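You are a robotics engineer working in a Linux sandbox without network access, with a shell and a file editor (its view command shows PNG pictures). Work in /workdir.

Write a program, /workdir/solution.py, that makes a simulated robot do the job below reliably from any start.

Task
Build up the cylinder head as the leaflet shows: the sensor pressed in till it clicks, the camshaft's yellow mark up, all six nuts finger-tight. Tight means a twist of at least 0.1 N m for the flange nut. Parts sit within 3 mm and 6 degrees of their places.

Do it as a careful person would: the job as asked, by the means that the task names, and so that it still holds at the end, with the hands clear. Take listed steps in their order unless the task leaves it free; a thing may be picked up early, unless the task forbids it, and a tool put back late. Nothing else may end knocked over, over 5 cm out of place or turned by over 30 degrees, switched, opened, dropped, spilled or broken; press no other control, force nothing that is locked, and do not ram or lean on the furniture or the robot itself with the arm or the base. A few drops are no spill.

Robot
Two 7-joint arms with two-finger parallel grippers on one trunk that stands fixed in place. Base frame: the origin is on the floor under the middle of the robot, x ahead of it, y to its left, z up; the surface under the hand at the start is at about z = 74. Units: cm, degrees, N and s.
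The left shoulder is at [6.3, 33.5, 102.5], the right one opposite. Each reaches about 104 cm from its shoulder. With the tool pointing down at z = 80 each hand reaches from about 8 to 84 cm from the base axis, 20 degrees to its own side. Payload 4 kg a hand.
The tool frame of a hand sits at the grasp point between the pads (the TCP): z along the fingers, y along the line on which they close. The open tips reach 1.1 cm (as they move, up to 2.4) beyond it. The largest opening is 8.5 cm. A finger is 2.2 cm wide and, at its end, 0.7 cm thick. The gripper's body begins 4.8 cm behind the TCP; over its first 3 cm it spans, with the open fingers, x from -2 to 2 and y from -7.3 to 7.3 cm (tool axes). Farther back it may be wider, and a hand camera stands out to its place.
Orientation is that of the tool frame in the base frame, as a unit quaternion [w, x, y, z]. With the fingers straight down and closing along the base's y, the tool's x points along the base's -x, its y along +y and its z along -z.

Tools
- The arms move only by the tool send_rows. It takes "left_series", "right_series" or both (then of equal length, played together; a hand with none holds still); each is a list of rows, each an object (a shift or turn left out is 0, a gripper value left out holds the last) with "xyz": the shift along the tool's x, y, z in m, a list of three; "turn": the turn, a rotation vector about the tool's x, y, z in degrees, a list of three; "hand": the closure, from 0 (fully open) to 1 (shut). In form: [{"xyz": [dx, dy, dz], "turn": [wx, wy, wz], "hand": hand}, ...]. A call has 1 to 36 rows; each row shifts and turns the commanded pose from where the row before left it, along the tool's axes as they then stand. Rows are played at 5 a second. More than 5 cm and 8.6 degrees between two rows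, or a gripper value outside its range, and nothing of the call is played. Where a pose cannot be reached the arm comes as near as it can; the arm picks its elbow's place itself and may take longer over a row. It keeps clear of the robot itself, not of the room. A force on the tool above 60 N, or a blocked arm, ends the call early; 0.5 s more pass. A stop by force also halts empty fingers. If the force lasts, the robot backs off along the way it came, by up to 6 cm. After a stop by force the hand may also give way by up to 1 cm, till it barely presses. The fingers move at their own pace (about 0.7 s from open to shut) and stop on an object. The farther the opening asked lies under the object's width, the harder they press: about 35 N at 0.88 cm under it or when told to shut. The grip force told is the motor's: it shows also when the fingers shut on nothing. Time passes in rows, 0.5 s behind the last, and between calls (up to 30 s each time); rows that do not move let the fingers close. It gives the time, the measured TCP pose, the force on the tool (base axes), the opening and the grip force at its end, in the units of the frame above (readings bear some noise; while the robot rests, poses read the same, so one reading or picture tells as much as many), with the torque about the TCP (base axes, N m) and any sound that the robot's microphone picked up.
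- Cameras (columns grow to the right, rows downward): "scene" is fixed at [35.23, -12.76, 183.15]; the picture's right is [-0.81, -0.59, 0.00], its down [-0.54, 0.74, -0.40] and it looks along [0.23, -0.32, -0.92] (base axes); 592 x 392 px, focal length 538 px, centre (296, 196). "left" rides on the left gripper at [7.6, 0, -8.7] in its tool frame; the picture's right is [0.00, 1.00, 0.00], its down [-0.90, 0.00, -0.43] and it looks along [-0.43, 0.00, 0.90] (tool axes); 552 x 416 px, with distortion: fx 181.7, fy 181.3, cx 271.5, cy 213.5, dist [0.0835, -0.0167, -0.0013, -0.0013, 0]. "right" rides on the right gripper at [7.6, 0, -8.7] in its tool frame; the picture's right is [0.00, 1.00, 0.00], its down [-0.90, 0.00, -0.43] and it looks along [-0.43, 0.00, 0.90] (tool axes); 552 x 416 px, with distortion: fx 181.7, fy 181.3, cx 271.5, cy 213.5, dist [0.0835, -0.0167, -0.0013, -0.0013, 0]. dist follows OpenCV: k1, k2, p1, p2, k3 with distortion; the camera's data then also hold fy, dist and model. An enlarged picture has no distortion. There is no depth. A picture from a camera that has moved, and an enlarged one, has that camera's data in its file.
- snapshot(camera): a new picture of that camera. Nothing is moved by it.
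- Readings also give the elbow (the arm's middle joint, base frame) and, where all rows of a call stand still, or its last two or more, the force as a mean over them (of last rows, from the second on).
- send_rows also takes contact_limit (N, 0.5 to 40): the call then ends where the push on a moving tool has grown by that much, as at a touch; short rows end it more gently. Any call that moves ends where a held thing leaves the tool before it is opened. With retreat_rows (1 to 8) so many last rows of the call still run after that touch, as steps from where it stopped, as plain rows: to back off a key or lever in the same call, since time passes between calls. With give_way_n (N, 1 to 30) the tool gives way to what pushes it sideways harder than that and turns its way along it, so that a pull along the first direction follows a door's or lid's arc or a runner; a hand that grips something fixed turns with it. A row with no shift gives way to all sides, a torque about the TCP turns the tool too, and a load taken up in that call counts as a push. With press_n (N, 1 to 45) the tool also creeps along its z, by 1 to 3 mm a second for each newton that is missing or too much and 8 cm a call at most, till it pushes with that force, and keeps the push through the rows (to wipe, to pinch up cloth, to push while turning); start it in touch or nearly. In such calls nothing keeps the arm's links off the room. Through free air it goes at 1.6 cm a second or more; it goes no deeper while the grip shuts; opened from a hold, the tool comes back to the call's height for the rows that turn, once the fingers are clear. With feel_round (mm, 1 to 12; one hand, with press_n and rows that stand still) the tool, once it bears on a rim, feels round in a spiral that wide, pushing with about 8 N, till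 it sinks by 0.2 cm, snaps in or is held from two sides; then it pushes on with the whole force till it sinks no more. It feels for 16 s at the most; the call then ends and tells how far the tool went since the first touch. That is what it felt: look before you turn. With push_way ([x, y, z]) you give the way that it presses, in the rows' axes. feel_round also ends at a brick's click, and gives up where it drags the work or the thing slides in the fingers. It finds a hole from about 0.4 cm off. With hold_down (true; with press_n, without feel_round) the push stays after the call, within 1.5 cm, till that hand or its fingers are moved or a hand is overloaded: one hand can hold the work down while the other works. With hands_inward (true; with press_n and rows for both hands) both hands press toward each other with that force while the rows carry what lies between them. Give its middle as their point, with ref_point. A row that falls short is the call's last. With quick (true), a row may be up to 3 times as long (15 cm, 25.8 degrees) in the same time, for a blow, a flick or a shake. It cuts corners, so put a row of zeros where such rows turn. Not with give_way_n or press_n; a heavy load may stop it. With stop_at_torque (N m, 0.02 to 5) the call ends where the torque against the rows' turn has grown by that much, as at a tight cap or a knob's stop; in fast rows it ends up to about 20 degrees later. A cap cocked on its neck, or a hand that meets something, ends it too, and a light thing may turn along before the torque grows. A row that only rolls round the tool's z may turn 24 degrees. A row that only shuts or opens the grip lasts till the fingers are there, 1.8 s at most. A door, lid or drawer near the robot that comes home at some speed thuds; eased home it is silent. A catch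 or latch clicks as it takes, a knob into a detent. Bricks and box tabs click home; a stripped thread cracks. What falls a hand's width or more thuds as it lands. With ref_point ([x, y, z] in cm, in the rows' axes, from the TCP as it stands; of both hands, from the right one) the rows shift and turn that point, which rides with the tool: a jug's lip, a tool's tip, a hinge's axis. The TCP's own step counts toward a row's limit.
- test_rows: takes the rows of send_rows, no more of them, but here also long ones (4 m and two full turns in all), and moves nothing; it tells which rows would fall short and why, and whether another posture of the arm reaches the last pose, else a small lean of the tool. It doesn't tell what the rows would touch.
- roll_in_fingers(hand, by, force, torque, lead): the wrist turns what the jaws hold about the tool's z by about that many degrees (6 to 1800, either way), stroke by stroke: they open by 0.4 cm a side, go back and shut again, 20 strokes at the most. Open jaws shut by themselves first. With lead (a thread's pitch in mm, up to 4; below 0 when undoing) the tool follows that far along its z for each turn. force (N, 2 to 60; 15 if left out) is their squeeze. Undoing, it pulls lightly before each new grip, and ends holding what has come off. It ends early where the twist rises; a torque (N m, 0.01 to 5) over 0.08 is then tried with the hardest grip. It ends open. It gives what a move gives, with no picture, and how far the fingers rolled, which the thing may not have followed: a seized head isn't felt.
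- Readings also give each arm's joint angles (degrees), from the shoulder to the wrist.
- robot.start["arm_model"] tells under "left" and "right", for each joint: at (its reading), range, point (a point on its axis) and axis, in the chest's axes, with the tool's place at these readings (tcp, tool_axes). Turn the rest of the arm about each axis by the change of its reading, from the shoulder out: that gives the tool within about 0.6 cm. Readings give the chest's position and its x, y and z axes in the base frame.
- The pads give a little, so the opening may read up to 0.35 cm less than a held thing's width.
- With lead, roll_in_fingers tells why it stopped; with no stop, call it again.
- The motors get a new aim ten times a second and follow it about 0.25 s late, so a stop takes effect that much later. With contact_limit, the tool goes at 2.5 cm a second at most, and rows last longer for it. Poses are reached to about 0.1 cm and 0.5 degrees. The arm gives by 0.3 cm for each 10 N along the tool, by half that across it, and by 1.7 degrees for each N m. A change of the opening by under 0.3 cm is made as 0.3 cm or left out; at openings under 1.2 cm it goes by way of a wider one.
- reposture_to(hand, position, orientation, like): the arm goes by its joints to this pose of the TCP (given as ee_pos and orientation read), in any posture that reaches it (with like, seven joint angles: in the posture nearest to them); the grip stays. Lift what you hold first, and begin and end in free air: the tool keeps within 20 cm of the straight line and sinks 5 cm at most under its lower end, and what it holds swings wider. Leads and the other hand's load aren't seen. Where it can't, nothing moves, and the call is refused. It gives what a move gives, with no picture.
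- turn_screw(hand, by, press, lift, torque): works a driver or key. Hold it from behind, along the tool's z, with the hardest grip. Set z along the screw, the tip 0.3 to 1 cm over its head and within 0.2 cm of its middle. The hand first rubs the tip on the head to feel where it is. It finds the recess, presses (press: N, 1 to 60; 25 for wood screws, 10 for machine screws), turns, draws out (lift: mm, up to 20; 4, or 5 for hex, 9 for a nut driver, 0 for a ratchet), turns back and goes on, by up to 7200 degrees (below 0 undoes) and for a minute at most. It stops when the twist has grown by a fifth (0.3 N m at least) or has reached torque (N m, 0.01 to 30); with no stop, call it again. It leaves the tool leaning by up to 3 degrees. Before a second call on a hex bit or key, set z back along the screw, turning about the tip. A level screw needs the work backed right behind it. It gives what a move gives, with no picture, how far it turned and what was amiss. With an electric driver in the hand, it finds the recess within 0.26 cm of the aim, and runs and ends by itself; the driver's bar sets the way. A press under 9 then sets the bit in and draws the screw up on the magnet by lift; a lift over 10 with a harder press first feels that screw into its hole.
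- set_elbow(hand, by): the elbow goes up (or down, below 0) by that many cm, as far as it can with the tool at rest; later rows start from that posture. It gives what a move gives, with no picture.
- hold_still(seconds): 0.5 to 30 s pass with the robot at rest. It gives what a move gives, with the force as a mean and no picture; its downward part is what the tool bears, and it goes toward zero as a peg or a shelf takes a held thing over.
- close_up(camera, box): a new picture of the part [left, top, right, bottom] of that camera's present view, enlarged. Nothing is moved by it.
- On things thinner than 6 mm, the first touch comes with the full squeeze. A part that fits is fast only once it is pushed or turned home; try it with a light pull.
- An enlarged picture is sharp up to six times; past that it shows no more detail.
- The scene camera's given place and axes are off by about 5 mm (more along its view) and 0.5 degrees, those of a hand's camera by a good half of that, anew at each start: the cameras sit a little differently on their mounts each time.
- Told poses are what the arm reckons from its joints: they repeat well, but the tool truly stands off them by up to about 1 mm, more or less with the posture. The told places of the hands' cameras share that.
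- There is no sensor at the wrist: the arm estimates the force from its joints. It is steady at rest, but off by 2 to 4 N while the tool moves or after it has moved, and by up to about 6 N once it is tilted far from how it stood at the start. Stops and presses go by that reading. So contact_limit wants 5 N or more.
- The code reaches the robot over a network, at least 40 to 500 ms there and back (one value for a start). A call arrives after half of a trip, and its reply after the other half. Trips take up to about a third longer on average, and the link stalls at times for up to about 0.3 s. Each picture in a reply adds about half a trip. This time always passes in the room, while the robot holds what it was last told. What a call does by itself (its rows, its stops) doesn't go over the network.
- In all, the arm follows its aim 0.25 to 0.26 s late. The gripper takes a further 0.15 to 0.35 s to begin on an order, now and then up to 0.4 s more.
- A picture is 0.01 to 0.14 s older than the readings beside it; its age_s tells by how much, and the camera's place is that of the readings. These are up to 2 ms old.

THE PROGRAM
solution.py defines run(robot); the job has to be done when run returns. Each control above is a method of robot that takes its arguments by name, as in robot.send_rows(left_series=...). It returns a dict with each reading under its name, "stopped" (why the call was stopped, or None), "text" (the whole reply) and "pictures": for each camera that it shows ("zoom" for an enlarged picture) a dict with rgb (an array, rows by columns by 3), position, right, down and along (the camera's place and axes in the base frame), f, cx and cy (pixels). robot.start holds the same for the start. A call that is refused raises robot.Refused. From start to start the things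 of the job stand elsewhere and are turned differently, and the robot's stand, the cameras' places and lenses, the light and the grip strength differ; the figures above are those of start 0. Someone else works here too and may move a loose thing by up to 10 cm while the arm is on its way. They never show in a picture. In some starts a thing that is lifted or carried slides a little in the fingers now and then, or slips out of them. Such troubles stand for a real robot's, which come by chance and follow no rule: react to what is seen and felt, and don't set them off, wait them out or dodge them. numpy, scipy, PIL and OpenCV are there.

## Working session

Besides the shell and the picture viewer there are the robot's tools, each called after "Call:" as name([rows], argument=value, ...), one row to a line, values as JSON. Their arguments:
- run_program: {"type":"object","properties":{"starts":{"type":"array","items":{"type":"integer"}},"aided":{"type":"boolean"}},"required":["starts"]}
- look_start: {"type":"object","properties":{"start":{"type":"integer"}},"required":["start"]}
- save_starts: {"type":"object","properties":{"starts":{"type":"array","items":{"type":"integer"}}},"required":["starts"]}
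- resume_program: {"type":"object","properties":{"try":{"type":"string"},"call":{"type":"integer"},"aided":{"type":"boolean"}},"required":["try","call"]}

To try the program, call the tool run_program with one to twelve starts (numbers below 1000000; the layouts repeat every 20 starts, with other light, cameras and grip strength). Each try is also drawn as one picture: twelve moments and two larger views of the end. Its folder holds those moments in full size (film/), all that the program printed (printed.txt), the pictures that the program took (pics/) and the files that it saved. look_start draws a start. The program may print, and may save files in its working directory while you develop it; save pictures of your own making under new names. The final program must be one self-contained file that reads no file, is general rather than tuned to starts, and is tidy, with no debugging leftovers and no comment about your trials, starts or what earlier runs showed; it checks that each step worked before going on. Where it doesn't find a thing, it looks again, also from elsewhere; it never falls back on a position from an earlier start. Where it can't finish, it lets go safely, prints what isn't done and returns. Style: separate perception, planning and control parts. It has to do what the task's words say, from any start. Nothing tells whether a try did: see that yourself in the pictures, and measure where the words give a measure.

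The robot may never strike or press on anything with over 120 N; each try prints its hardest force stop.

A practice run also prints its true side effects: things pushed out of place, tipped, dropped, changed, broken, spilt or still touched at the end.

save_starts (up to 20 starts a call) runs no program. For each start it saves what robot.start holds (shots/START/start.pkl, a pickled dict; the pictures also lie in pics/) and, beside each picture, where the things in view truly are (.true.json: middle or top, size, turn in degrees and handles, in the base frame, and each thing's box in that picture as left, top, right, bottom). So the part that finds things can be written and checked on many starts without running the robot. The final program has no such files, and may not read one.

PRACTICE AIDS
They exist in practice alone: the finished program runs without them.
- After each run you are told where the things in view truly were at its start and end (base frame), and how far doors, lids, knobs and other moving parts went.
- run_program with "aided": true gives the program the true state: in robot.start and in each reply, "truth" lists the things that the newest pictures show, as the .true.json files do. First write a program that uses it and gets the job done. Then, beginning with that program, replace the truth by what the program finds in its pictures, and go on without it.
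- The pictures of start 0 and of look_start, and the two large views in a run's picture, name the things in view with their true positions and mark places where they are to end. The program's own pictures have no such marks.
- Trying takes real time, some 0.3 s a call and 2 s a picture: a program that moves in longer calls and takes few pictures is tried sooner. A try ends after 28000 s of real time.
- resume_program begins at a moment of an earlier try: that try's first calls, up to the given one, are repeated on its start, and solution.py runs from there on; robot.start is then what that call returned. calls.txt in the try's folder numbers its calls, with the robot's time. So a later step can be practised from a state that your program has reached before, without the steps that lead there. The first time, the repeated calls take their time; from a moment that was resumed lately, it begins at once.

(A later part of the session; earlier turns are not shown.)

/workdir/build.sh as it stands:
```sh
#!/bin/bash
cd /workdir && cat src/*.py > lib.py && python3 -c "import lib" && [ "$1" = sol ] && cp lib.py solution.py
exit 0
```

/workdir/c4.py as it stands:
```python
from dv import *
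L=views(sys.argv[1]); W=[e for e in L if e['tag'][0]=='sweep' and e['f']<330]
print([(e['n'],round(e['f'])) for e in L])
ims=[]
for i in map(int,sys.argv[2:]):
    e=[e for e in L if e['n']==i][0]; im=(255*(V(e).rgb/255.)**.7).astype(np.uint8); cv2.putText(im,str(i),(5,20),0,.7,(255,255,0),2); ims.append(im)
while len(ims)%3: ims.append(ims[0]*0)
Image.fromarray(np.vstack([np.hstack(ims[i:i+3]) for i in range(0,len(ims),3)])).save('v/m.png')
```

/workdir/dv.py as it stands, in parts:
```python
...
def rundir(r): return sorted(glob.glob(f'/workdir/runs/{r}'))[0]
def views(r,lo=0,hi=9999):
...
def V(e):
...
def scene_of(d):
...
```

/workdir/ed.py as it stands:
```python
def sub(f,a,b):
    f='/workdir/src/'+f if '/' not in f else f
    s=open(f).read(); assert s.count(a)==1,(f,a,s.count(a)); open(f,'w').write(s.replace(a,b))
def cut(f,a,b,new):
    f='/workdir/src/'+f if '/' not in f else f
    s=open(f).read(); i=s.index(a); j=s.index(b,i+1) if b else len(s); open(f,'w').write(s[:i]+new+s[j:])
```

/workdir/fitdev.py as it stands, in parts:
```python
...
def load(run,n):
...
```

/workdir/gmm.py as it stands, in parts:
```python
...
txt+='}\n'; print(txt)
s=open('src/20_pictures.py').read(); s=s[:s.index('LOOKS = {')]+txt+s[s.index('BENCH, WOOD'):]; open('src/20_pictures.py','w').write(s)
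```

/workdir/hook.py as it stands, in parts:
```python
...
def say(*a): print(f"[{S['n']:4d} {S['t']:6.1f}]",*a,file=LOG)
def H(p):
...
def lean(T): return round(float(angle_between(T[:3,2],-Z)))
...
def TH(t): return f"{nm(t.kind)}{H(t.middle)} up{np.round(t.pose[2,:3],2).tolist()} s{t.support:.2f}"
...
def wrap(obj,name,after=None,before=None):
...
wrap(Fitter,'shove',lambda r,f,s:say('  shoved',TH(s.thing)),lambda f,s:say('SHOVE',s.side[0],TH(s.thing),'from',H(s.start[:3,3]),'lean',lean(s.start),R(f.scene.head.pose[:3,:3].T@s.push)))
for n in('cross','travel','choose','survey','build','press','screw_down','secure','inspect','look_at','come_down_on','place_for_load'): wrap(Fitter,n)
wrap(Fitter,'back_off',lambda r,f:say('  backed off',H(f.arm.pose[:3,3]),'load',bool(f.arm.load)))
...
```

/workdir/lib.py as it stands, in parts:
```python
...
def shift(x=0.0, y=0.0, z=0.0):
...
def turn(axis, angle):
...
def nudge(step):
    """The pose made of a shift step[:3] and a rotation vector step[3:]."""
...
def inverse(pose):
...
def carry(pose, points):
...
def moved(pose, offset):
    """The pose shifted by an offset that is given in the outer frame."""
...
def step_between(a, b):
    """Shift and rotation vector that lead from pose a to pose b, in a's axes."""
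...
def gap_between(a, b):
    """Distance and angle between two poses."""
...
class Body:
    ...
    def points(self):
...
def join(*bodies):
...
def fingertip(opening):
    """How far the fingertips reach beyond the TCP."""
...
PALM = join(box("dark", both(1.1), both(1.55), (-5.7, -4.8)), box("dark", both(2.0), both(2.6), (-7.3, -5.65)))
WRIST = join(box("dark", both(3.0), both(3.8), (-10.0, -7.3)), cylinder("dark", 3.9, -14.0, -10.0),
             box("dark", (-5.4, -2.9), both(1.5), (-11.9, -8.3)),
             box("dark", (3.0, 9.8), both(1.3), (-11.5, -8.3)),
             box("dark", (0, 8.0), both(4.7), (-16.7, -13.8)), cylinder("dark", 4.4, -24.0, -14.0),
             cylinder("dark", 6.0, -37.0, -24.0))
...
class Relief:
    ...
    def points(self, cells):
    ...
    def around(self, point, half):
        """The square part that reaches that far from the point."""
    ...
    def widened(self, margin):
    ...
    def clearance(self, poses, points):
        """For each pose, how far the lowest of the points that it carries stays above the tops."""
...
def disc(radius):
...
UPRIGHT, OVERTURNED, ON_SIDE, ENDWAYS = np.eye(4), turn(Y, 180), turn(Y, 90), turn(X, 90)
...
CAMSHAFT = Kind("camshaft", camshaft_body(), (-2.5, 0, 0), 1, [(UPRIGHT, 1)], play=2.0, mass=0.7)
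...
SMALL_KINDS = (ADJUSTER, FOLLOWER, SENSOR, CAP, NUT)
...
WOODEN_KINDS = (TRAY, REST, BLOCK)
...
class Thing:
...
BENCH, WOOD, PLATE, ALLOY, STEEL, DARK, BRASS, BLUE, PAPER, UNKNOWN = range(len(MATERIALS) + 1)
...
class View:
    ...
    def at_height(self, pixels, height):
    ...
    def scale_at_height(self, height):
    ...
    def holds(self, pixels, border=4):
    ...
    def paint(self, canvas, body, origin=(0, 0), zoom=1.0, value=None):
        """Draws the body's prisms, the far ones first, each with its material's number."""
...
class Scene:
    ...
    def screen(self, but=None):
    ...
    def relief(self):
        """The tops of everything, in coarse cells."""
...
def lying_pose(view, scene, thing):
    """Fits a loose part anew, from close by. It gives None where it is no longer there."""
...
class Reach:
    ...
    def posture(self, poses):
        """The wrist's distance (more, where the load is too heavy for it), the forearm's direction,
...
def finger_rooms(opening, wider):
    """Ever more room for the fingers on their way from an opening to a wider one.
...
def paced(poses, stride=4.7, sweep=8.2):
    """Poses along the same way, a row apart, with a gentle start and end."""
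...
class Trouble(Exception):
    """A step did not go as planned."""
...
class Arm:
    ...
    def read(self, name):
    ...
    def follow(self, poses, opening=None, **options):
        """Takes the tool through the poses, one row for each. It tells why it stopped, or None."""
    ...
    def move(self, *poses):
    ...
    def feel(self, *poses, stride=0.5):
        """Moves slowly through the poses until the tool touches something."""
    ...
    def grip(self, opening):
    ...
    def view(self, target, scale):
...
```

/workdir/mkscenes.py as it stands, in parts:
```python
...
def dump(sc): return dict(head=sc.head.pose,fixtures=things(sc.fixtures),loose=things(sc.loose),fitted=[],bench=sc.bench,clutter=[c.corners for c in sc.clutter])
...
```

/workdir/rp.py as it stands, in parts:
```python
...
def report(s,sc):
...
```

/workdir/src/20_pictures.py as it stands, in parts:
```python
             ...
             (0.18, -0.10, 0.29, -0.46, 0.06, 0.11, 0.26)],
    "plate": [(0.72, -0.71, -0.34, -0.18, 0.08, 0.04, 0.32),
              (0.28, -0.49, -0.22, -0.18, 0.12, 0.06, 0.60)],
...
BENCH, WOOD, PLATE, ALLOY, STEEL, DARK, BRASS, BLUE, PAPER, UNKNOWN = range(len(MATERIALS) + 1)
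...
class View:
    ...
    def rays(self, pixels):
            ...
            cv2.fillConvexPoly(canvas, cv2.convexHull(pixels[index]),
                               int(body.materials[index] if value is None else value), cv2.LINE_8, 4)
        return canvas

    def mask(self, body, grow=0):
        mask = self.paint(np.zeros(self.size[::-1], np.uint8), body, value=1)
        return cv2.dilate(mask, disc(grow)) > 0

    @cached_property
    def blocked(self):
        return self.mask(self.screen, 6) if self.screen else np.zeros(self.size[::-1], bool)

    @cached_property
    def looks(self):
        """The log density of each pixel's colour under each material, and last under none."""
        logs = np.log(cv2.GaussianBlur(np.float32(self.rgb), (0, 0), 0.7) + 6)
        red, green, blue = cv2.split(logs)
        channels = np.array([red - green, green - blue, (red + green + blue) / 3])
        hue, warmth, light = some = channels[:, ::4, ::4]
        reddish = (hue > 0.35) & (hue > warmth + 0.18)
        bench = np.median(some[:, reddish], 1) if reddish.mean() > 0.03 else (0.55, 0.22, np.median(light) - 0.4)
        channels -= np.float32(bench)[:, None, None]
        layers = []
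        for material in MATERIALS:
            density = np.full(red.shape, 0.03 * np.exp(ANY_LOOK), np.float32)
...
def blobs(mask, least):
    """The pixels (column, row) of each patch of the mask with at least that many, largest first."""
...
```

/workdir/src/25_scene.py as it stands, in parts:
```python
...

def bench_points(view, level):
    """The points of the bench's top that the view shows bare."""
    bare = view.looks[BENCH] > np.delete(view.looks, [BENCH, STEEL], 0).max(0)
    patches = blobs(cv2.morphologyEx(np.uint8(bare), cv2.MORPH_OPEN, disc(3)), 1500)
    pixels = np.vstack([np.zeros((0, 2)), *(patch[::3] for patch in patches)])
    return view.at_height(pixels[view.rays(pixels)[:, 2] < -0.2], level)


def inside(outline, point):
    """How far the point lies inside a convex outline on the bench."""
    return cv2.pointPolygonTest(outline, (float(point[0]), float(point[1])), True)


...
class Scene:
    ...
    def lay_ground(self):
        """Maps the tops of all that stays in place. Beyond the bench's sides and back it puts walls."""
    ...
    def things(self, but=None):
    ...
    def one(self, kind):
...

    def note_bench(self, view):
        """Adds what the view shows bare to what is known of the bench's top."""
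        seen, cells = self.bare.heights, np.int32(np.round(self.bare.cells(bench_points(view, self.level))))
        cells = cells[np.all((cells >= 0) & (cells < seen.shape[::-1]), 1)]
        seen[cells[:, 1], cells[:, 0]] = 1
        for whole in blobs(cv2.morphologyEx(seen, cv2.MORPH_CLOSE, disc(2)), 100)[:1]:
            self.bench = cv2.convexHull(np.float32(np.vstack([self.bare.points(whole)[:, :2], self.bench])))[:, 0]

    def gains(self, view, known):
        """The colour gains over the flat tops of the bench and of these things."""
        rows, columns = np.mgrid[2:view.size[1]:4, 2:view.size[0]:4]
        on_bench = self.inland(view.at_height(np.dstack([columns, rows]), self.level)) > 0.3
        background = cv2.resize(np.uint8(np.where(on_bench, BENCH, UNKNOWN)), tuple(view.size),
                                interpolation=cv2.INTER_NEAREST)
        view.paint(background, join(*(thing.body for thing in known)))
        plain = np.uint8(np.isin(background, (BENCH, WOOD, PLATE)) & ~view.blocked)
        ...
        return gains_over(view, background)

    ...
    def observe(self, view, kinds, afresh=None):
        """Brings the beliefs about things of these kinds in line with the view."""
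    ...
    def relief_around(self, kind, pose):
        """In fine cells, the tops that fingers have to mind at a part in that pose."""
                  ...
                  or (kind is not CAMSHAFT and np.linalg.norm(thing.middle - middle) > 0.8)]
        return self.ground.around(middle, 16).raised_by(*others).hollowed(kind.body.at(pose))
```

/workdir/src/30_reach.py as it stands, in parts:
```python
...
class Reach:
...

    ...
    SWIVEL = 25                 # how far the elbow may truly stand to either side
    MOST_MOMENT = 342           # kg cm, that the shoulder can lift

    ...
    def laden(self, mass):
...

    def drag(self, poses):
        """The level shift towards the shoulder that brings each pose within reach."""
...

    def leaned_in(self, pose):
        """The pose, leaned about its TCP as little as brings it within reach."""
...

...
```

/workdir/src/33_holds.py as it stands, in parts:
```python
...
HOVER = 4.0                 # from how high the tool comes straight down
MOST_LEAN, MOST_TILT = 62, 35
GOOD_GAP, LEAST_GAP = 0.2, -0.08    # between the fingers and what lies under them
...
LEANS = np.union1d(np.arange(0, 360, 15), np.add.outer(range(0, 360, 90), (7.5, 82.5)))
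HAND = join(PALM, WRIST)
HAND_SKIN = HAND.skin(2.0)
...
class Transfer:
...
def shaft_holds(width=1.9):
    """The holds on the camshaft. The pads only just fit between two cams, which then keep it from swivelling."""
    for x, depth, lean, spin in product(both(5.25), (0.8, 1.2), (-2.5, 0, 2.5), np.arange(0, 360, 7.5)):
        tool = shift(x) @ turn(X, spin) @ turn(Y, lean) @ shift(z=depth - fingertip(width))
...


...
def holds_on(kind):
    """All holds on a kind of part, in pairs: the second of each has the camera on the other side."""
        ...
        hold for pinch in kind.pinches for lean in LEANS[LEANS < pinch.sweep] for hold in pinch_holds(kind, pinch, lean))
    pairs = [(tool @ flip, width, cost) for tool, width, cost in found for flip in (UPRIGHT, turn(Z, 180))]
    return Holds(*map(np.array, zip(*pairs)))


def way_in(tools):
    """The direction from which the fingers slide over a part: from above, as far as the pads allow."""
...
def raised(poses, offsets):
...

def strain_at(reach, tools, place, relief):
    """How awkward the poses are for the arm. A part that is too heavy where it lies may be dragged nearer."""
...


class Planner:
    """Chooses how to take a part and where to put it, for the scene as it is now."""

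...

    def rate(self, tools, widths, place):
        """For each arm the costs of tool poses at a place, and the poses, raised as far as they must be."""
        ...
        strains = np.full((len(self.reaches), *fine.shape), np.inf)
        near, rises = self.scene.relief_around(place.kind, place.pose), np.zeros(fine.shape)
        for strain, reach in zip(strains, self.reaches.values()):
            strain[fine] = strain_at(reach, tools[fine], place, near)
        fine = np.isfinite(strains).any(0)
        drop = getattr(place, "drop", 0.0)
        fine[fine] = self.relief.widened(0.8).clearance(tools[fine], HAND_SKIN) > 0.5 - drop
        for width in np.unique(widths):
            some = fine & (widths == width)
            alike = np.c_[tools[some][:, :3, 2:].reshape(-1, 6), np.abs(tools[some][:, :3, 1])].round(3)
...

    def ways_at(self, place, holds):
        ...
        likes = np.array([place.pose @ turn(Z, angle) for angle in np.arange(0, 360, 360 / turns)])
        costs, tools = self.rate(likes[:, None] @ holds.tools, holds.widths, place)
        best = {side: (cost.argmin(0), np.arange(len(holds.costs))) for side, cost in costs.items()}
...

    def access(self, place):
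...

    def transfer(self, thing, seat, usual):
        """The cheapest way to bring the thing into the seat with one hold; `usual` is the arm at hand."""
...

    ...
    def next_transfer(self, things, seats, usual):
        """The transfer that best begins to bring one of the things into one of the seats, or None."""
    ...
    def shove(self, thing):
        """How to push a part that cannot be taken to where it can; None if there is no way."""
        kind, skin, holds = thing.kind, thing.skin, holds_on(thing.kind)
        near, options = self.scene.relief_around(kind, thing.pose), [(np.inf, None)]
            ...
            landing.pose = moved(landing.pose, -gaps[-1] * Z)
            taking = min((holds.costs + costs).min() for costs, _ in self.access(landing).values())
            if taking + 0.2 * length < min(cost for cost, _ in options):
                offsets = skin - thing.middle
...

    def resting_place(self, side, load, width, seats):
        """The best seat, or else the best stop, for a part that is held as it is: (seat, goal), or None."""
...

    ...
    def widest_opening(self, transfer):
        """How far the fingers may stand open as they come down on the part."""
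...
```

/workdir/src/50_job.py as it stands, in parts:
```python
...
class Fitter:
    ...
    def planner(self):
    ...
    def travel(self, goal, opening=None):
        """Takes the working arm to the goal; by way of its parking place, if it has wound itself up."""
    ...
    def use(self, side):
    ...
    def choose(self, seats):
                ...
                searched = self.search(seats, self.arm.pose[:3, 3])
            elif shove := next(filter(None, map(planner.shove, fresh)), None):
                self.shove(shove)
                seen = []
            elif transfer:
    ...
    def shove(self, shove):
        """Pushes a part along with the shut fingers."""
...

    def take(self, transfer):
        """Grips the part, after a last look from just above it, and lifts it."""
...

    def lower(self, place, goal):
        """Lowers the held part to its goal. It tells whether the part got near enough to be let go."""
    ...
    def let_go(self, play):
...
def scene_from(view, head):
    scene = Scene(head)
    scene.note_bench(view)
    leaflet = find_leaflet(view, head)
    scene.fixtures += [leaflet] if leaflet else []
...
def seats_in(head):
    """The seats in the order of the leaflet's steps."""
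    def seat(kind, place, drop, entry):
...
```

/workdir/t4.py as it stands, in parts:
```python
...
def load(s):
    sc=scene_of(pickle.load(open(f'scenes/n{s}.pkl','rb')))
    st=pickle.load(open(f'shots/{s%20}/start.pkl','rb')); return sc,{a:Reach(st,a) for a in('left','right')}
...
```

View /workdir/v/m.png

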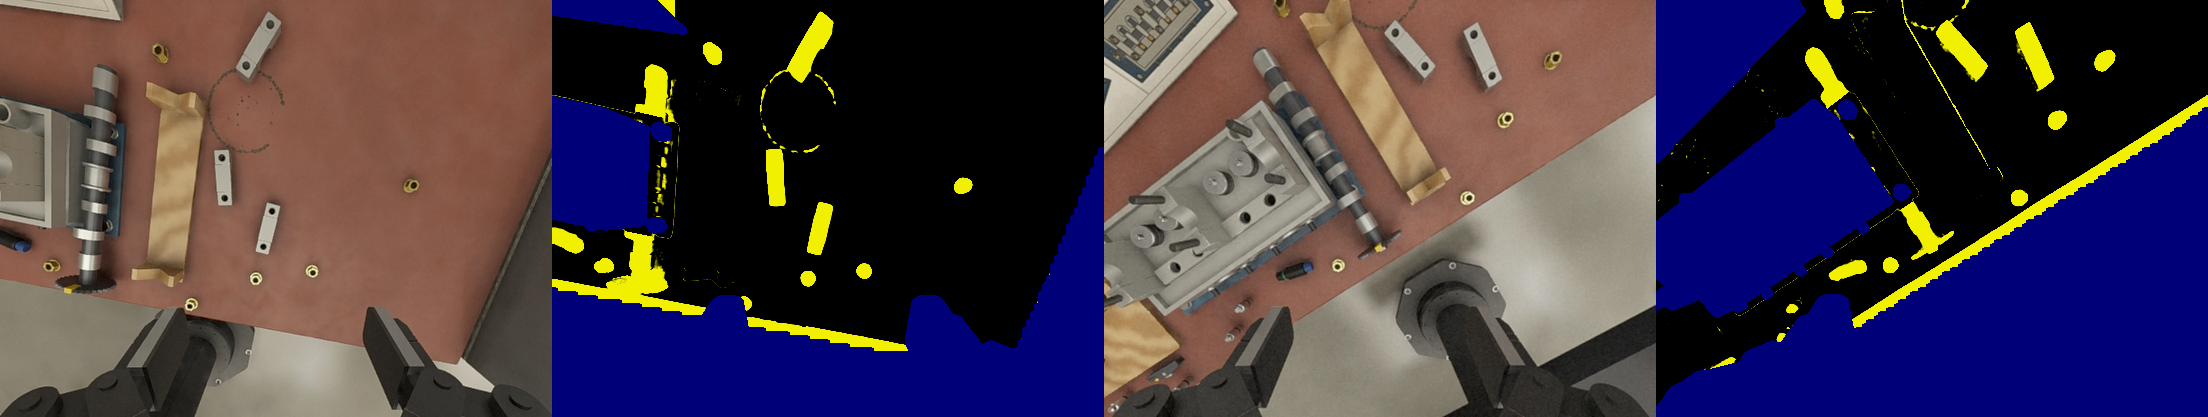

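```bash
cd /workdir && export OMP_NUM_THREADS=1 && cat > c6.py <<'E'
from dv import *
np.set_printoptions(suppress=True,precision=2,linewidth=200)
def chans(v):
    logs=np.log(cv2.GaussianBlur(np.float32(v.rgb),(0,0),.7)+6); r,g,b=cv2.split(logs); c=np.array([r-g,g-b,(r+g+b)/3])
    h,w,l=s=c[:,::4,::4]; m=(h>.35)&(h>w+.18)
    return (c-np.median(s[:,m],1)[:,None,None], np.median(s[:,m],1)) if m.mean()>.03 else (None,None)
D={}
if __name__=='__main__':
  for run in '020_start40 020_start43 020_start50 020_start52 020_start57 025_start44 025_start47 025_start64 025_start31'.split():
    L=[e for e in views(run) if e['scene'] and e['tag'][0] in('sweep','look_at')][:60]; P=[];Bs=[]
    sc=scene_of(pickle.load(open(rundir(run)+'/scene.pkl','rb'))) if '64' not in run else scene_of(L[-1]['scene'])
    for e in L:
        v=V(e); c,b=chans(v)
        if c is None: continue
        bg=np.full(v.size[::-1],BENCH,np.uint8); v.paint(bg,sc.screen()); m=cv2.erode(np.uint8((bg==PLATE)&~v.blocked),disc(1+.25*v.scale_at_height(74)))>0
        if run[-2:] in('44','64','47'):
            rr,cc=np.nonzero(m); x=carry(inverse(sc.head.pose),v.at_height(np.c_[cc,rr],74.8))[:,0]; bad=x>12 if run[-1]=='4' else x<-12; m[rr[bad],cc[bad]]=0
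        P.append(c[:,m].T); Bs.append(b)
    P=np.vstack(P); D[run]=P; print(run,len(P),'bench',np.median(Bs,0),*(np.percentile(P[:,i],[2,10,50,90,98]) for i in range(3)))
  pickle.dump(D,open('/tmp/plate.pkl','wb'))
E
python3 c6.py;  python3 c4.py 025_start47 9 10 14 15 25 31 | cut -c1-600
```

```text
020_start40 178741 bench [0.54 0.24 4.47] [-0.87 -0.82 -0.71 -0.56 -0.51] [-0.42 -0.39 -0.34 -0.26 -0.18] [-1.45 -0.97 -0.16  0.12  0.24]
020_start43 233820 bench [0.49 0.18 4.37] [-0.86 -0.81 -0.74 -0.65 -0.55] [-0.4  -0.38 -0.34 -0.29 -0.21] [-1.15 -0.63 -0.11  0.09  0.21]
020_start50 279710 bench [0.59 0.24 3.98] [-0.9  -0.83 -0.74 -0.63 -0.32] [-0.42 -0.39 -0.34 -0.28 -0.12] [-1.36 -0.97 -0.15  0.15  0.31]
020_start52 258998 bench [0.52 0.22 4.45] [-0.95 -0.86 -0.73 -0.6  -0.54] [-0.45 -0.41 -0.34 -0.27 -0.24] [-0.95 -0.49 -0.1   0.15  0.29]
020_start57 246002 bench [0.58 0.28 4.25] [-0.89 -0.82 -0.73 -0.61 -0.46] [-0.42 -0.39 -0.34 -0.27 -0.15] [-1.23 -0.5  -0.12  0.15  0.31]
025_start44 61983 bench [0.52 0.23 4.3 ] [-0.81 -0.78 -0.69 -0.59 -0.48] [-0.38 -0.36 -0.31 -0.26 -0.16] [-1.24 -0.95 -0.14  0.09  0.51]
025_start47 22683 bench [0.55 0.2  4.3 ] [-0.86 -0.8  -0.71 -0.64 -0.6 ] [-0.4  -0.38 -0.33 -0.29 -0.26] [-1.1  -0.88 -0.28  0.05  0.2 ]
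025_start64 6647 bench [0.48 0.18 4.23] [-0.79 -0.77 -0.7  -0.64 -0.6 ] [-0.37 -0.35 -0.32 -0.27 -0.23] [-0.98 -0.71 -0.08  0.17  0.32]
025_start31 71131 bench [0.56 0.24 4.46] [-0.89 -0.83 -0.68 -0.56 -0.52] [-0.43 -0.4  -0.32 -0.26 -0.23] [-1.05 -0.86 -0.1   0.15  0.26]
[(7, 422), (9, 258), (10, 542), (11, 486), (12, 563), (14, 258), (15, 496), (16, 517), (17, 564), (18, 546), (20, 257), (21, 535), (22, 550), (23, 567), (25, 258), (26, 475), (27, 576), (29, 258), (31, 258), (32, 500), (34, 257), (36, 258), (37, 613), (39, 258), (41, 258), (42, 479), (43, 609), (45, 258), (46, 541), (47, 516), (48, 500), (50, 259), (51, 476), (52, 586), (54, 261)]
```

View /workdir/v/m.png

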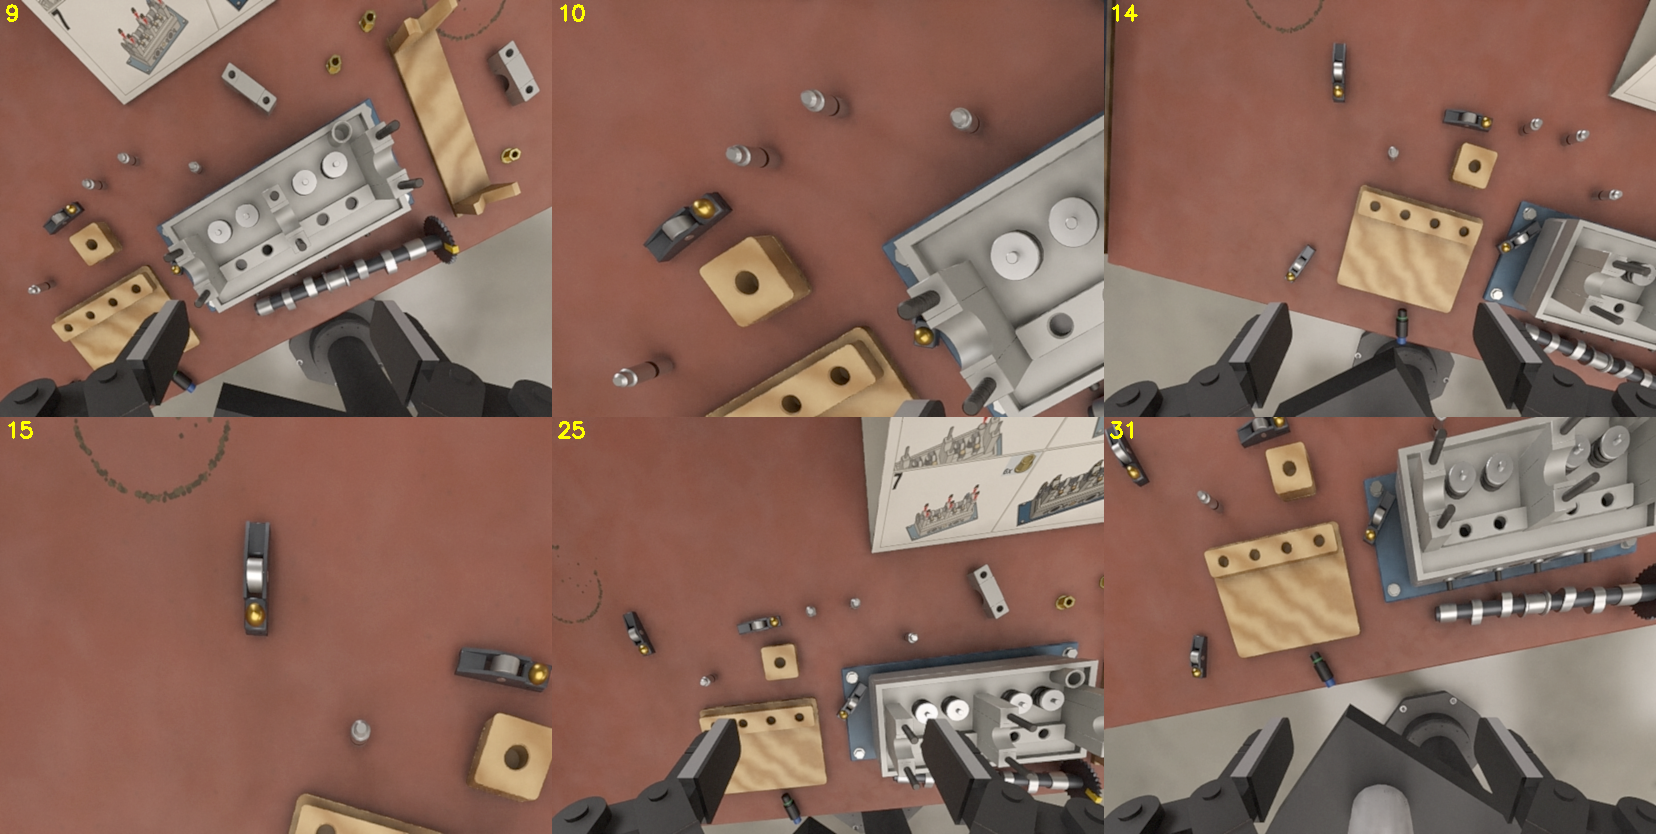

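```bash
cd /workdir && export OMP_NUM_THREADS=1 && cat > c7.py <<'E'
import pickle,numpy as np
np.set_printoptions(suppress=True,precision=3,linewidth=200)
D=pickle.load(open('/tmp/plate.pkl','rb')); rng=np.random.default_rng(0)
P=np.vstack([p[rng.choice(len(p),6000)] for p in D.values()])
mu=np.array([[-.75,-.35,-.05],[-.66,-.31,-.4],[-.58,-.27,-1.]]); sd=np.tile([.06,.03,.2],(3,1)); w=np.ones(3)/3
for _ in range(60):
    d=w*np.exp(-(((P[:,None]-mu)/sd)**2).sum(2)/2)/15.75/sd.prod(1); r=d/(d.sum(1,keepdims=True)+.02)
    w=r.sum(0)/r.sum(); mu=(r.T@P)/r.sum(0)[:,None]; sd=np.sqrt((r.T@P**2)/r.sum(0)[:,None]-mu**2)
print(np.c_[w,mu,sd])
for k,p in D.items():
    d=(w*np.exp(-(((p[::5,None]-mu)/sd)**2).sum(2)/2)/15.75/sd.prod(1)).sum(1)+.03*np.exp(-1.4); print(k,np.mean(np.log(d)<-2.6).round(3),end='; ')
E
python3 c7.py
```

```text
[[ 0.512 -0.766 -0.36  -0.121  0.051  0.026  0.164]
 [ 0.291 -0.639 -0.292 -0.011  0.048  0.024  0.162]
 [ 0.198 -0.689 -0.309 -0.812  0.052  0.031  0.31 ]]
020_start40 0.043; 020_start43 0.03; 020_start50 0.048; 020_start52 0.06; 020_start57 0.049; 025_start44 0.039; 025_start47 0.014; 025_start64 0.02; 025_start31 0.039; 
```

```bash
cd /workdir && export OMP_NUM_THREADS=1 && python3 - <<'E'
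from ed import *
cut('20_pictures.py','    "plate": [','    "alloy"','''    "plate": [(0.51, -0.77, -0.36, -0.12, 0.06, 0.03, 0.19),
              (0.29, -0.64, -0.29, -0.01, 0.05, 0.03, 0.19),
              (0.20, -0.69, -0.31, -0.81, 0.06, 0.035, 0.33)],
''')
cut('25_scene.py','def bench_points(','def inside(','''def bench_points(view, level):
    """The points of the bench's top that the view shows bare."""
    return view.at_height(view.bare[view.rays(view.bare)[:, 2] < -0.2], level)


''')
sub('20_pictures.py','''    @cached_property
    def smooth(self):''','''    @cached_property
    def bare(self):
        """Some of the pixels in the larger patches of the bench's colour."""
        alike = self.looks[BENCH] > np.delete(self.looks, [BENCH, STEEL], 0).max(0)
        patches = blobs(cv2.morphologyEx(np.uint8(alike), cv2.MORPH_OPEN, disc(3)), 1500)
        return np.vstack([np.zeros((0, 2), int), *(patch[::3] for patch in patches)])

    @cached_property
    def smooth(self):''')
cut('25_scene.py','    def note_bench(','        view.paint(background','''    def note_bench(self, view, doubt=0):
        """Adds what the view shows bare to what is known of the bench's top, but for a rim of doubt."""
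        seen, cells = 0 * self.bare.heights, np.int32(np.round(self.bare.cells(bench_points(view, self.level))))
        cells = cells[np.all((cells >= 0) & (cells < seen.shape[::-1]), 1)]
        seen[cells[:, 1], cells[:, 0]] = 1
        self.bare.heights |= cv2.erode(cv2.morphologyEx(seen, cv2.MORPH_CLOSE, disc(2)), disc(doubt))
        for whole in blobs(cv2.morphologyEx(self.bare.heights, cv2.MORPH_CLOSE, disc(2)), 100)[:1]:
            self.bench = cv2.convexHull(np.float32(np.vstack([self.bare.points(whole)[:, :2], self.bench])))[:, 0]

    def gains(self, view, known):
        """The colour gains over the flat tops of the bench and of these things."""
        rows, columns = np.mgrid[2:view.size[1]:4, 2:view.size[0]:4]
        inland = cv2.resize(self.inland(view.at_height(np.dstack([columns, rows]), self.level)), tuple(view.size))
        on_bench = np.uint8(inland > 3)
        if len(view.bare):
            cv2.fillConvexPoly(on_bench, cv2.convexHull(np.int32(view.bare)), 1)
        background = np.uint8(np.where(on_bench & (inland > -1), BENCH, UNKNOWN))
''')
sub('50_job.py',"    scene.note_bench(view)\n    leaflet","    scene.note_bench(view, doubt=2)\n    leaflet")
E
./build.sh; cat > rp2.py <<'E'
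"""offline replay of the first search of recorded runs"""
from dv import *
from rp import report,things
def data(run):
    L=views(run,0,110); k=[i for i,e in enumerate(L) if 'build' in e['tag'][:2] or e['tag'][0] not in('sweep','survey')]; L=L[:k[0]] if k else L
    L=[e for e in L if e['tag'][0]=='sweep']; d=L[0]['scene']; sc=scene_of(d); sc.loose=[]
    return sc,L
def survey(run):
    sc,L=data(run); T=[]; W=[]
    for e in L:
        v=V(e)
        if e['f']<330: sc.note_bench(v); sc.observe(v,WOODEN_KINDS); sc.lay_ground(); sc.observe(v,(CAMSHAFT,)); W.append(v)
        else: T.append(v)
    for v in T: sc.observe(v,SMALL_KINDS)
    return sc,W,T
ALL='020_start40 020_start43 020_start50 020_start52 020_start57 025_start44 025_start47 025_start64 025_start31'.split()
if __name__=='__main__':
    A=ALL[int(sys.argv[1][1:])::2] if sys.argv[1][0]=='h' else sys.argv[1:]
    for run in A:
        sc=survey(run)[0]; s=int(run.split('start')[1]); report(s,sc)
        pickle.dump(dict(head=sc.head.pose,fixtures=things(sc.fixtures),loose=things(sc.loose),fitted=[],bench=sc.bench,clutter=[]),open(f'scenes/n{s}.pkl','wb'))
E
cat both.sh; time ./both.sh rp2.py | cut -c1-500
```

```text
#!/bin/bash
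export OMP_NUM_THREADS=1 OPENBLAS_NUM_THREADS=1
python3 $1 h0 > v/h0.txt 2>&1 & python3 $1 h1 > v/h1.txt 2>&1; wait; cat v/h0.txt v/h1.txt | cut -c1-${2:-330} | head -${3:-45}
40 low juster[-39.0, 3.7, 1.6]0.54 | low juster[-31.1, 8.4, 1.6]0.54
50 
57 off llower[-13.3, -10.3, 1.3][-0.03 -0.05 -0.44] tilt9/0 s0.68
47 
31 
43 
52 
44 low juster[-7.1, -10.4, 1.6]0.55
64 adjuster-1 | MISS juster[-23.4, -15.7, 1.8] tilt0
real	0m34.522s
user	1m2.638s
sys	0m1.804s
```

```bash
cd /workdir && export OMP_NUM_THREADS=1 && python3 - <<'E'
from ed import *
cut('30_reach.py','    def drag(self','    def leaned_in(','')
cut('33_holds.py','def strain_at(','class Planner:','')
sub('33_holds.py','''    def rate(self, tools, widths, place):''','''    def rate(self, tools, widths, place, mass=0.0):''')
sub('33_holds.py','''        near, rises = self.scene.relief_around(place.kind, place.pose), np.zeros(fine.shape)
        for strain, reach in zip(strains, self.reaches.values()):
            strain[fine] = strain_at(reach, tools[fine], place, near)
''','''        for strain, reach in zip(strains, self.reaches.values()):
            strain[fine] = np.max([reach.laden(mass).strain(raised(tools[fine], rise * Z)) for rise in (0, 1.5)], 0)
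''')
sub('33_holds.py','''HAND_SKIN) > 0.5 - drop
''','''HAND_SKIN) > 0.5 - drop
        near, rises = self.scene.relief_around(place.kind, place.pose), np.zeros(fine.shape)
''')
sub('33_holds.py',"self.rate(likes[:, None] @ holds.tools, holds.widths, place)","self.rate(likes[:, None] @ holds.tools, holds.widths, place, place.kind.mass)")
sub('33_holds.py','''    def transfer(self, thing, seat, usual):''','''    def taking_cost(self, thing):
        return min((holds_on(thing.kind).costs + costs).min() for costs, _ in self.access(thing).values())

    def transfer(self, thing, seat, usual):''')
sub('33_holds.py',"kind, skin, holds = thing.kind, thing.skin, holds_on(thing.kind)","kind, skin = thing.kind, thing.skin")
sub('33_holds.py',"            taking = min((holds.costs + costs).min() for costs, _ in self.access(landing).values())\n","            taking = self.taking_cost(landing)\n")
sub('33_holds.py','''    def resting_place(self''','''    def haul(self, shaft, width=2.4):
        """How to swing the camshaft, held by one end, over the bench to where it can be lifted; or None."""
        near, options = self.scene.relief_around(CAMSHAFT, shaft.pose), [(np.inf, None)]
        for (held, other_end), angle in product(((-10.5, 11.0), (10.5, -13.6)), np.outer((6, 10, 15, 22), (1, -1)).flat):
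            pivot = shift(*carry(shaft.pose, other_end * X))
            motions = np.array([pivot @ turn(Z, part * angle) @ inverse(pivot) for part in np.linspace(0, 1, 5)])
            landing = Thing(CAMSHAFT, motions[-1] @ shaft.pose)
            if (near.clearance(motions[1:] @ shaft.pose, CAMSHAFT.skin).min() < -0.45
                    or self.scene.inland(carry(landing.pose, 1.3 * held * X)) < 1):
                continue
            tools = np.array([shaft.pose @ shift(held) @ turn(X, spin) @ turn(Y, lean) @ shift(z=0.7 - fingertip(width)) @ flip
                              for spin in np.arange(0, 360, 7.5) for lean in (-10, 0, 10) for flip in FLIPS])
            for side, costs in self.rate(motions[:, None] @ tools, width, shaft)[0].items():
                cost = costs.max(0).min() + self.taking_cost(landing) + 0.05 * abs(angle)
                options.append((cost, Transfer(side, shaft, None, tools[costs.max(0).argmin()], landing.pose, width, cost)))
        return min(options, key=lambda option: option[0])[1]

    def resting_place(self''')
sub('33_holds.py',"for flip in (UPRIGHT, turn(Z, 180))]","for flip in FLIPS]")
sub('33_holds.py',"HAND = join(PALM, WRIST)","FLIPS = (UPRIGHT, turn(Z, 180))\nHAND = join(PALM, WRIST)")
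sub('25_scene.py',"self.ground.around(middle, 16)","self.ground.around(middle, 13 + kind.radius)")
cut('50_job.py','    def take(self','    def lower(','''    def grasp(self, transfer):
        """Grips the part, after a last look from just above it. It gives the part's pose in the tool's frame."""
        arm, thing = self.use(transfer.side), transfer.thing
        hold, back = inverse(transfer.pick) @ thing.pose, way_in(transfer.pick)
        self.failures.append(transfer.pick)
        self.travel(moved(transfer.pick, 2 * back + Z), self.planner().widest_opening(transfer))
        pose = lying_pose(arm.view(carry(transfer.pick, 2 * Z), 35), self.scene, thing)
        if pose is None:
            raise Trouble(f"the {thing.kind.name} is not where it was")
        pick = pose @ inverse(hold)
        arm.feel(moved(pick, 2 * back), moved(pick, 0.6 * back))
        arm.feel(pick)
        if gap_between(arm.pose, pick)[0] > 0.3:
            raise Trouble(f"the fingers met something on their way to the {thing.kind.name}")
        arm.grip(0)
        if not -0.4 < arm.opening - transfer.width < 0.25:
            raise Trouble(f"the fingers did not close on the {thing.kind.name}")
        return nudge(step_between(arm.pose, pick) * [1, 0, 1, 0, 1, 0]) @ hold

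    def take(self, transfer):
        hold, arm, thing = self.grasp(transfer), self.arm, transfer.thing
        arm.load = Thing(thing.kind, hold)
        self.scene.loose.remove(thing)
        if arm.move(moved(arm.pose, HOVER * Z)) or not arm.load:
            raise Trouble(f"the {thing.kind.name} did not come up")
        self.failures.pop()

    def haul(self, transfer):
        """Slides a part over the bench, with the end that is held just off it."""
        hold, arm = self.grasp(transfer), self.arm
        arm.follow(paced([arm.pose, *(moved(pose, 0.5 * Z) for pose in (arm.pose, transfer.goal @ inverse(hold)))], 0.5, 1.5))
        transfer.thing.pose = arm.pose @ hold
        self.let_go(transfer.thing.kind.play)

''')
sub('50_job.py','''            elif shove := next(filter(None, map(planner.shove, fresh)), None):
                self.shove(shove)
''','''            elif way := next(filter(None, map(planner.haul if kind is CAMSHAFT else planner.shove, fresh)), None):
                (self.haul if kind is CAMSHAFT else self.shove)(way)
''')
sub('./hook.py',"for n in('cross',","wrap(Fitter,'haul',lambda r,f,t:say('  hauled',TH(t.thing),'F',f.arm.read('ft_force')),lambda f,t:say('HAUL',t.side[0],TH(t.thing),'cost',R(t.cost),'at',H(t.pick[:3,3]),'lean',lean(t.pick),'->',H(t.goal[:3,3])))\nfor n in('grasp','cross',")
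E
./build.sh; cat > c2.py <<'E'
from t4 import *
for s in map(int,sys.argv[1:]):
    sc,R=load(s); seats=seats_in(sc.head.pose)[3]; th=sc.one(CAMSHAFT); HH=lambda p:carry(inverse(sc.head.pose),p)
    for _ in range(4):
        t=time.time(); P=Planner(sc,R,[]); o=P.next_transfer([th],seats,'left'); kind='move'
        if not o or o.cost>12: o=P.haul(th); kind='haul'
        if not o: print(s,'NONE'); break
        print(s,kind,o.side,round(o.cost,1),L(o.pick),L(o.goal@inverse(th.pose)@o.pick),'at',HH(o.pick[:3,3]),'to',HH((o.goal@inverse(th.pose)@o.pick)[:3,3]),f'{time.time()-t:.0f}s')
        if o.seat in seats: break
        th.pose=o.seat.pose if o.seat else o.goal
E
python3 c2.py 44 47 52 18 2>&1 | head -40
```

```text
44 haul right 5.3 15 15 at [ 13.63 -10.14   4.78] to [ 15.87 -10.11   4.78] 6s
44 move left 4.4 22 23 at [16.35 -4.83  4.04] to [-5.25 -0.47 12.45] 0s
47 move left 2.7 12 0 at [  7.19 -11.69   3.7 ] to [-5.25  0.   12.54] 0s
52 haul left 5.1 19 19 at [-15.42  14.18   4.41] to [-15.44  17.89   4.41] 6s
52 move left 8.9 34 15 at [-10.29  16.97   3.72] to [-5.25 -0.42 12.89] 3s
52 move left 2.5 8 23 at [-5.25  0.16 12.53] to [-5.25 -0.47 12.45] 0s
18 haul left 10.5 19 19 at [-11.75  16.72   2.93] to [-11.62  14.16   2.93] 6s
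18 move right 10.0 27 15 at [ 4.44 15.19  3.96] to [23.25  5.45  5.69] 5s
18 move right 2.0 0 0 at [22.83  5.38  5.34] to [-5.25  0.   12.54] 0s
```

```bash
cd /workdir && export OMP_NUM_THREADS=1 && cat > c8.py <<'E'
from t4 import *
for s in map(int,sys.argv[1:]):
    sc,R=load(s); shaft=sc.one(CAMSHAFT); HH=lambda p:carry(inverse(sc.head.pose),p); self=Planner(sc,R,[]); width=2.4
    print(s,[(t.kind.name[-4:],HH(t.middle).round().tolist()[:2]) for t in sc.things() if HH(t.middle)[1]>6])
    near=sc.relief_around(CAMSHAFT,shaft.pose)
    for (held, other_end), angle in product(((-10.5, 11.0), (10.5, -13.6)), np.outer((6, 10, 15), (1, -1)).flat):
            pivot = shift(*carry(shaft.pose, other_end * X))
            motions = np.array([pivot @ turn(Z, part * angle) @ inverse(pivot) for part in np.linspace(0, 1, 5)])
            landing = Thing(CAMSHAFT, motions[-1] @ shaft.pose)
            tools = np.array([shaft.pose @ shift(held) @ turn(X, spin) @ turn(Y, lean) @ shift(z=0.7 - fingertip(width)) @ flip
                              for spin in np.arange(0, 360, 7.5) for lean in (-10, 0, 10) for flip in FLIPS])
            print(held,angle,HH(carry(landing.pose,held*X)),'gap %.2f'%near.clearance(motions[1:] @ shaft.pose, CAMSHAFT.skin).min(),[round(c.max(0).min(),1) for c in self.rate(motions[:, None] @ tools, width, shaft)[0].values()],round(self.taking_cost(landing),1))
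E
sed -i 's/MOST_MOMENT = 342 /MOST_MOMENT = 346 /' src/30_reach.py; ./build.sh; python3 c8.py 18 52 | sed 's/np.float64//g'
```

```text
18 [('flet', [-7.0, 27.0]), ('lock', [-24.0, 9.0]), ('haft', [2.0, 17.0]), (' nut', [15.0, 11.0]), ('ower', [-39.0, 9.0]), ('ster', [-29.0, 7.0]), (' cap', [37.0, 9.0]), (' nut', [29.0, 13.0])]
-10.5 6 [ 9.54 18.95  2.9 ] gap 0.03 [(inf), (0.7)] 4.1
-10.5 -6 [ 9.46 14.47  2.89] gap 0.03 [(inf), (0.6)] inf
-10.5 10 [ 9.35 20.44  2.9 ] gap 0.03 [(inf), (1.0)] inf
-10.5 -10 [ 9.23 12.99  2.89] gap 0.03 [(inf), (inf)] inf
-10.5 15 [ 8.98 22.27  2.9 ] gap 0.03 [(inf), (1.3)] inf
-10.5 -15 [ 8.79 11.18  2.89] gap 0.03 [(inf), (inf)] inf
10.5 6 [-11.23  14.55   1.3 ] gap 0.03 [(4.7), (inf)] 5.2
10.5 -6 [-11.15  19.57   1.31] gap 0.03 [(inf), (inf)] 5.8
10.5 10 [-11.03  12.88   1.3 ] gap 0.03 [(inf), (inf)] inf
10.5 -10 [-10.89  21.23   1.31] gap 0.03 [(inf), (inf)] inf
10.5 15 [-10.61  10.83   1.3 ] gap 0.03 [(inf), (inf)] 3.1
10.5 -15 [-10.4   23.27   1.31] gap 0.03 [(inf), (inf)] inf
52 [('flet', [6.0, 27.0]), ('lock', [-24.0, 9.0]), ('haft', [-8.0, 15.0]), (' nut', [35.0, 10.0]), (' nut', [36.0, 22.0]), (' nut', [31.0, 12.0]), ('ster', [-33.0, 17.0])]
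-10.5 6 [-15.32  12.48   2.78] gap -0.06 [(0.5), (inf)] inf
-10.5 -6 [-15.62  16.95   2.78] gap 0.00 [(0.6), (inf)] 2.9
-10.5 10 [-15.01  11.01   2.78] gap -0.06 [(inf), (inf)] inf
-10.5 -10 [-15.51  18.44   2.78] gap -0.06 [(0.6), (inf)] 3.9
-10.5 15 [-14.49   9.22   2.78] gap -0.06 [(inf), (inf)] inf
-10.5 -15 [-15.23  20.29   2.78] gap -0.06 [(0.9), (inf)] 3.8
10.5 6 [ 5.   18.6   1.09] gap -0.16 [(inf), (inf)] 3.3
10.5 -6 [ 5.34 13.59  1.09] gap -0.16 [(inf), (inf)] 3.1
10.5 10 [ 4.66 20.24  1.09] gap -0.16 [(inf), (inf)] inf
10.5 -10 [ 5.21 11.92  1.09] gap -0.16 [(inf), (inf)] inf
10.5 15 [ 4.07 22.25  1.09] gap -0.16 [(inf), (inf)] 5.7
10.5 -15 [4.9  9.85 1.09] gap -0.16 [(inf), (inf)] inf
```

```bash
cd /workdir && export OMP_NUM_THREADS=1 && cat > c9.py <<'E'
from t4 import *
sc,R=load(18); shaft=sc.one(CAMSHAFT); HH=lambda p:carry(inverse(sc.head.pose),p); self=Planner(sc,R,[]); r=R['right'].laden(.7)
for angle in (0,-6,-10):
    pivot = shift(*carry(shaft.pose, 11 * X)); land=pivot @ turn(Z, angle) @ inverse(pivot)@shaft.pose; near=sc.relief_around(CAMSHAFT,land)
    for spin in np.arange(0,360,7.5):
      for flip in FLIPS:
        T=(land@shift(-5.25)@turn(X,spin)@shift(z=.8-fingertip(1.9))@flip)[None]
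        if L(T[0])<40 and (sc.head.pose[:3,1]@T[0,:3,2])>0:
            d,_,dip,bend,tw=r.posture(T); print(angle,L(T[0]),'d %.1f dip %.0f bend %.0f tw %.0f'%(d[0],dip[0],bend[0],tw[0]),'hand',self.relief.widened(.8).clearance(T,HAND_SKIN),[round(float(near.widened(m).clearance(T,s)[0]),2) for s,m,c in finger_rooms(1.9,2.)])
E
python3 c9.py
```

```text
0 35 d 71.0 dip 27 bend 42 tw -39 hand [0.38] [0.38, 0.38, -0.79, -1.15, 0.38, 0.38, -1.35]
0 35 d 71.0 dip 27 bend 42 tw 141 hand [-0.06] [0.38, 0.38, -0.79, -1.15, 0.38, 0.38, -1.42]
0 27 d 73.8 dip 43 bend 50 tw -54 hand [5.18] [0.63, 0.63, 3.7, 3.7, 0.63, 0.63, 0.57]
0 27 d 73.8 dip 43 bend 50 tw 126 hand [5.18] [0.63, 0.63, 3.7, 3.7, 0.63, 0.63, 0.56]
0 20 d 77.2 dip 63 bend 65 tw -63 hand [5.01] [0.92, 0.92, 4.36, 4.36, 0.92, 0.92, 0.92]
0 20 d 77.2 dip 63 bend 65 tw 117 hand [5.01] [0.92, 0.92, 4.36, 4.36, 0.92, 0.92, 0.92]
0 13 d 80.4 dip 85 bend 85 tw -68 hand [4.97] [1.22, 1.22, 4.86, 4.86, 1.22, 1.22, 1.22]
0 13 d 80.4 dip 85 bend 85 tw 112 hand [4.97] [1.22, 1.22, 4.86, 4.86, 1.22, 1.22, 1.22]
0 6 d 83.0 dip 92 bend 92 tw -69 hand [4.86] [1.48, 1.48, 5.19, 5.19, 1.48, 1.48, 1.48]
0 6 d 83.0 dip 92 bend 92 tw 111 hand [4.86] [1.48, 1.48, 5.19, 5.19, 1.48, 1.48, 1.48]
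-6 35 d 70.0 dip 29 bend 46 tw -28 hand [-1.86] [0.38, 0.38, -1.97, -2.11, 0.38, 0.38, -2.59]
-6 35 d 70.0 dip 29 bend 46 tw 152 hand [-1.21] [0.38, 0.38, -1.97, -2.11, 0.38, 0.38, -2.66]
-6 27 d 72.5 dip 44 bend 53 tw -44 hand [0.99] [0.63, 0.63, -0.2, -0.77, 0.63, 0.63, -0.95]
-6 27 d 72.5 dip 44 bend 53 tw 136 hand [0.45] [0.63, 0.63, -0.2, -0.77, 0.63, 0.63, -1.48]
-6 20 d 75.6 dip 61 bend 65 tw -54 hand [5.86] [0.92, 0.92, 1.37, 1.03, 0.92, 0.92, 0.31]
-6 20 d 75.6 dip 61 bend 65 tw 126 hand [5.86] [0.92, 0.92, 1.37, 1.03, 0.92, 0.92, 0.24]
-6 13 d 79.0 dip 86 bend 86 tw -61 hand [5.28] [1.22, 1.22, 4.86, 4.86, 1.22, 1.22, 1.22]
-6 13 d 79.0 dip 86 bend 86 tw 119 hand [5.28] [1.22, 1.22, 4.86, 4.86, 1.22, 1.22, 1.22]
-6 6 d 81.4 dip 93 bend 93 tw -62 hand [4.98] [1.48, 1.48, 5.19, 5.19, 1.48, 1.48, 1.48]
-6 6 d 81.4 dip 93 bend 93 tw 118 hand [4.98] [1.48, 1.48, 5.19, 5.19, 1.48, 1.48, 1.48]
-10 35 d 69.5 dip 31 bend 49 tw -23 hand [-2.74] [0.38, 0.38, -2.73, -5.09, 0.38, 0.38, -7.52]
-10 35 d 69.5 dip 31 bend 49 tw 157 hand [-2.74] [0.38, 0.38, -2.73, -5.09, 0.38, 0.38, -8.04]
-10 27 d 71.9 dip 45 bend 55 tw -38 hand [-0.15] [0.63, 0.63, -1.55, -1.62, 0.63, 0.63, -3.67]
-10 27 d 71.9 dip 45 bend 55 tw 142 hand [-0.15] [0.63, 0.63, -1.55, -1.62, 0.63, 0.63, -3.74]
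-10 20 d 74.7 dip 61 bend 65 tw -48 hand [4.14] [0.92, 0.92, 0.24, -0.49, 0.92, 0.92, -1.29]
-10 20 d 74.7 dip 61 bend 65 tw 132 hand [1.81] [0.92, 0.92, 0.24, -0.49, 0.92, 0.92, -0.63]
-10 13 d 78.1 dip 87 bend 87 tw -56 hand [6.47] [1.22, 1.22, 2.22, 2.03, 1.22, 1.22, 1.16]
-10 13 d 78.1 dip 87 bend 87 tw 124 hand [6.47] [1.22, 1.22, 2.22, 2.03, 1.22, 1.22, 0.43]
-10 6 d 80.4 dip 93 bend 93 tw -58 hand [5.41] [1.48, 1.48, 5.19, 5.19, 1.48, 1.48, 1.48]
-10 6 d 80.4 dip 93 bend 93 tw 122 hand [5.41] [1.48, 1.48, 5.19, 5.19, 1.48, 1.48, 1.48]
```

```bash
cd /workdir && export OMP_NUM_THREADS=1 && sed -i 's/MOST_MOMENT = 346 /MOST_MOMENT = 342 /' src/30_reach.py && python3 - <<'E'
from ed import *
sub('33_holds.py',"(-2.5, 0, 2.5), np.arange(0, 360, 7.5)):","(-2.5, 0, 2.5), np.arange(0, 360, 3.75)):")
sub('33_holds.py',"MOST_LEAN, MOST_TILT = 62, 35","MOST_LEAN, MOST_TILT = 62, 40")
sub('33_holds.py',"np.outer((6, 10, 15, 22), (1, -1))","np.outer((5, 8, 12, 18, 26), (1, -1))")
E
./build.sh; python3 c2.py 44 47 > /tmp/o1 & python3 c2.py 52 18 2>&1 | head -20; wait; cat /tmp/o1
```

```text
52 move left 7.0 22 34 at [-10.29  14.59   3.51] to [-5.3  -0.69 12.33] 3s
18 haul right 6.7 20 20 at [ 9.78 16.15  4.51] to [ 9.7  19.16  4.51] 7s
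18 move right 10.0 38 11 at [ 4.29 18.04  3.78] to [23.15  5.38  5.71] 6s
18 move right 2.3 15 0 at [22.51  5.38  5.3 ] to [-5.25  0.   12.54] 0s
44 haul right 4.8 3 3 at [ 14.08 -10.15   4.84] to [ 15.94 -10.1    4.84] 7s
44 move left 5.6 19 19 at [16.11 -4.84  4.45] to [-5.25 -0.53 12.85] 3s
47 move left 2.5 9 4 at [  7.2  -11.61   3.71] to [-5.25 -0.08 12.54] 0s
```

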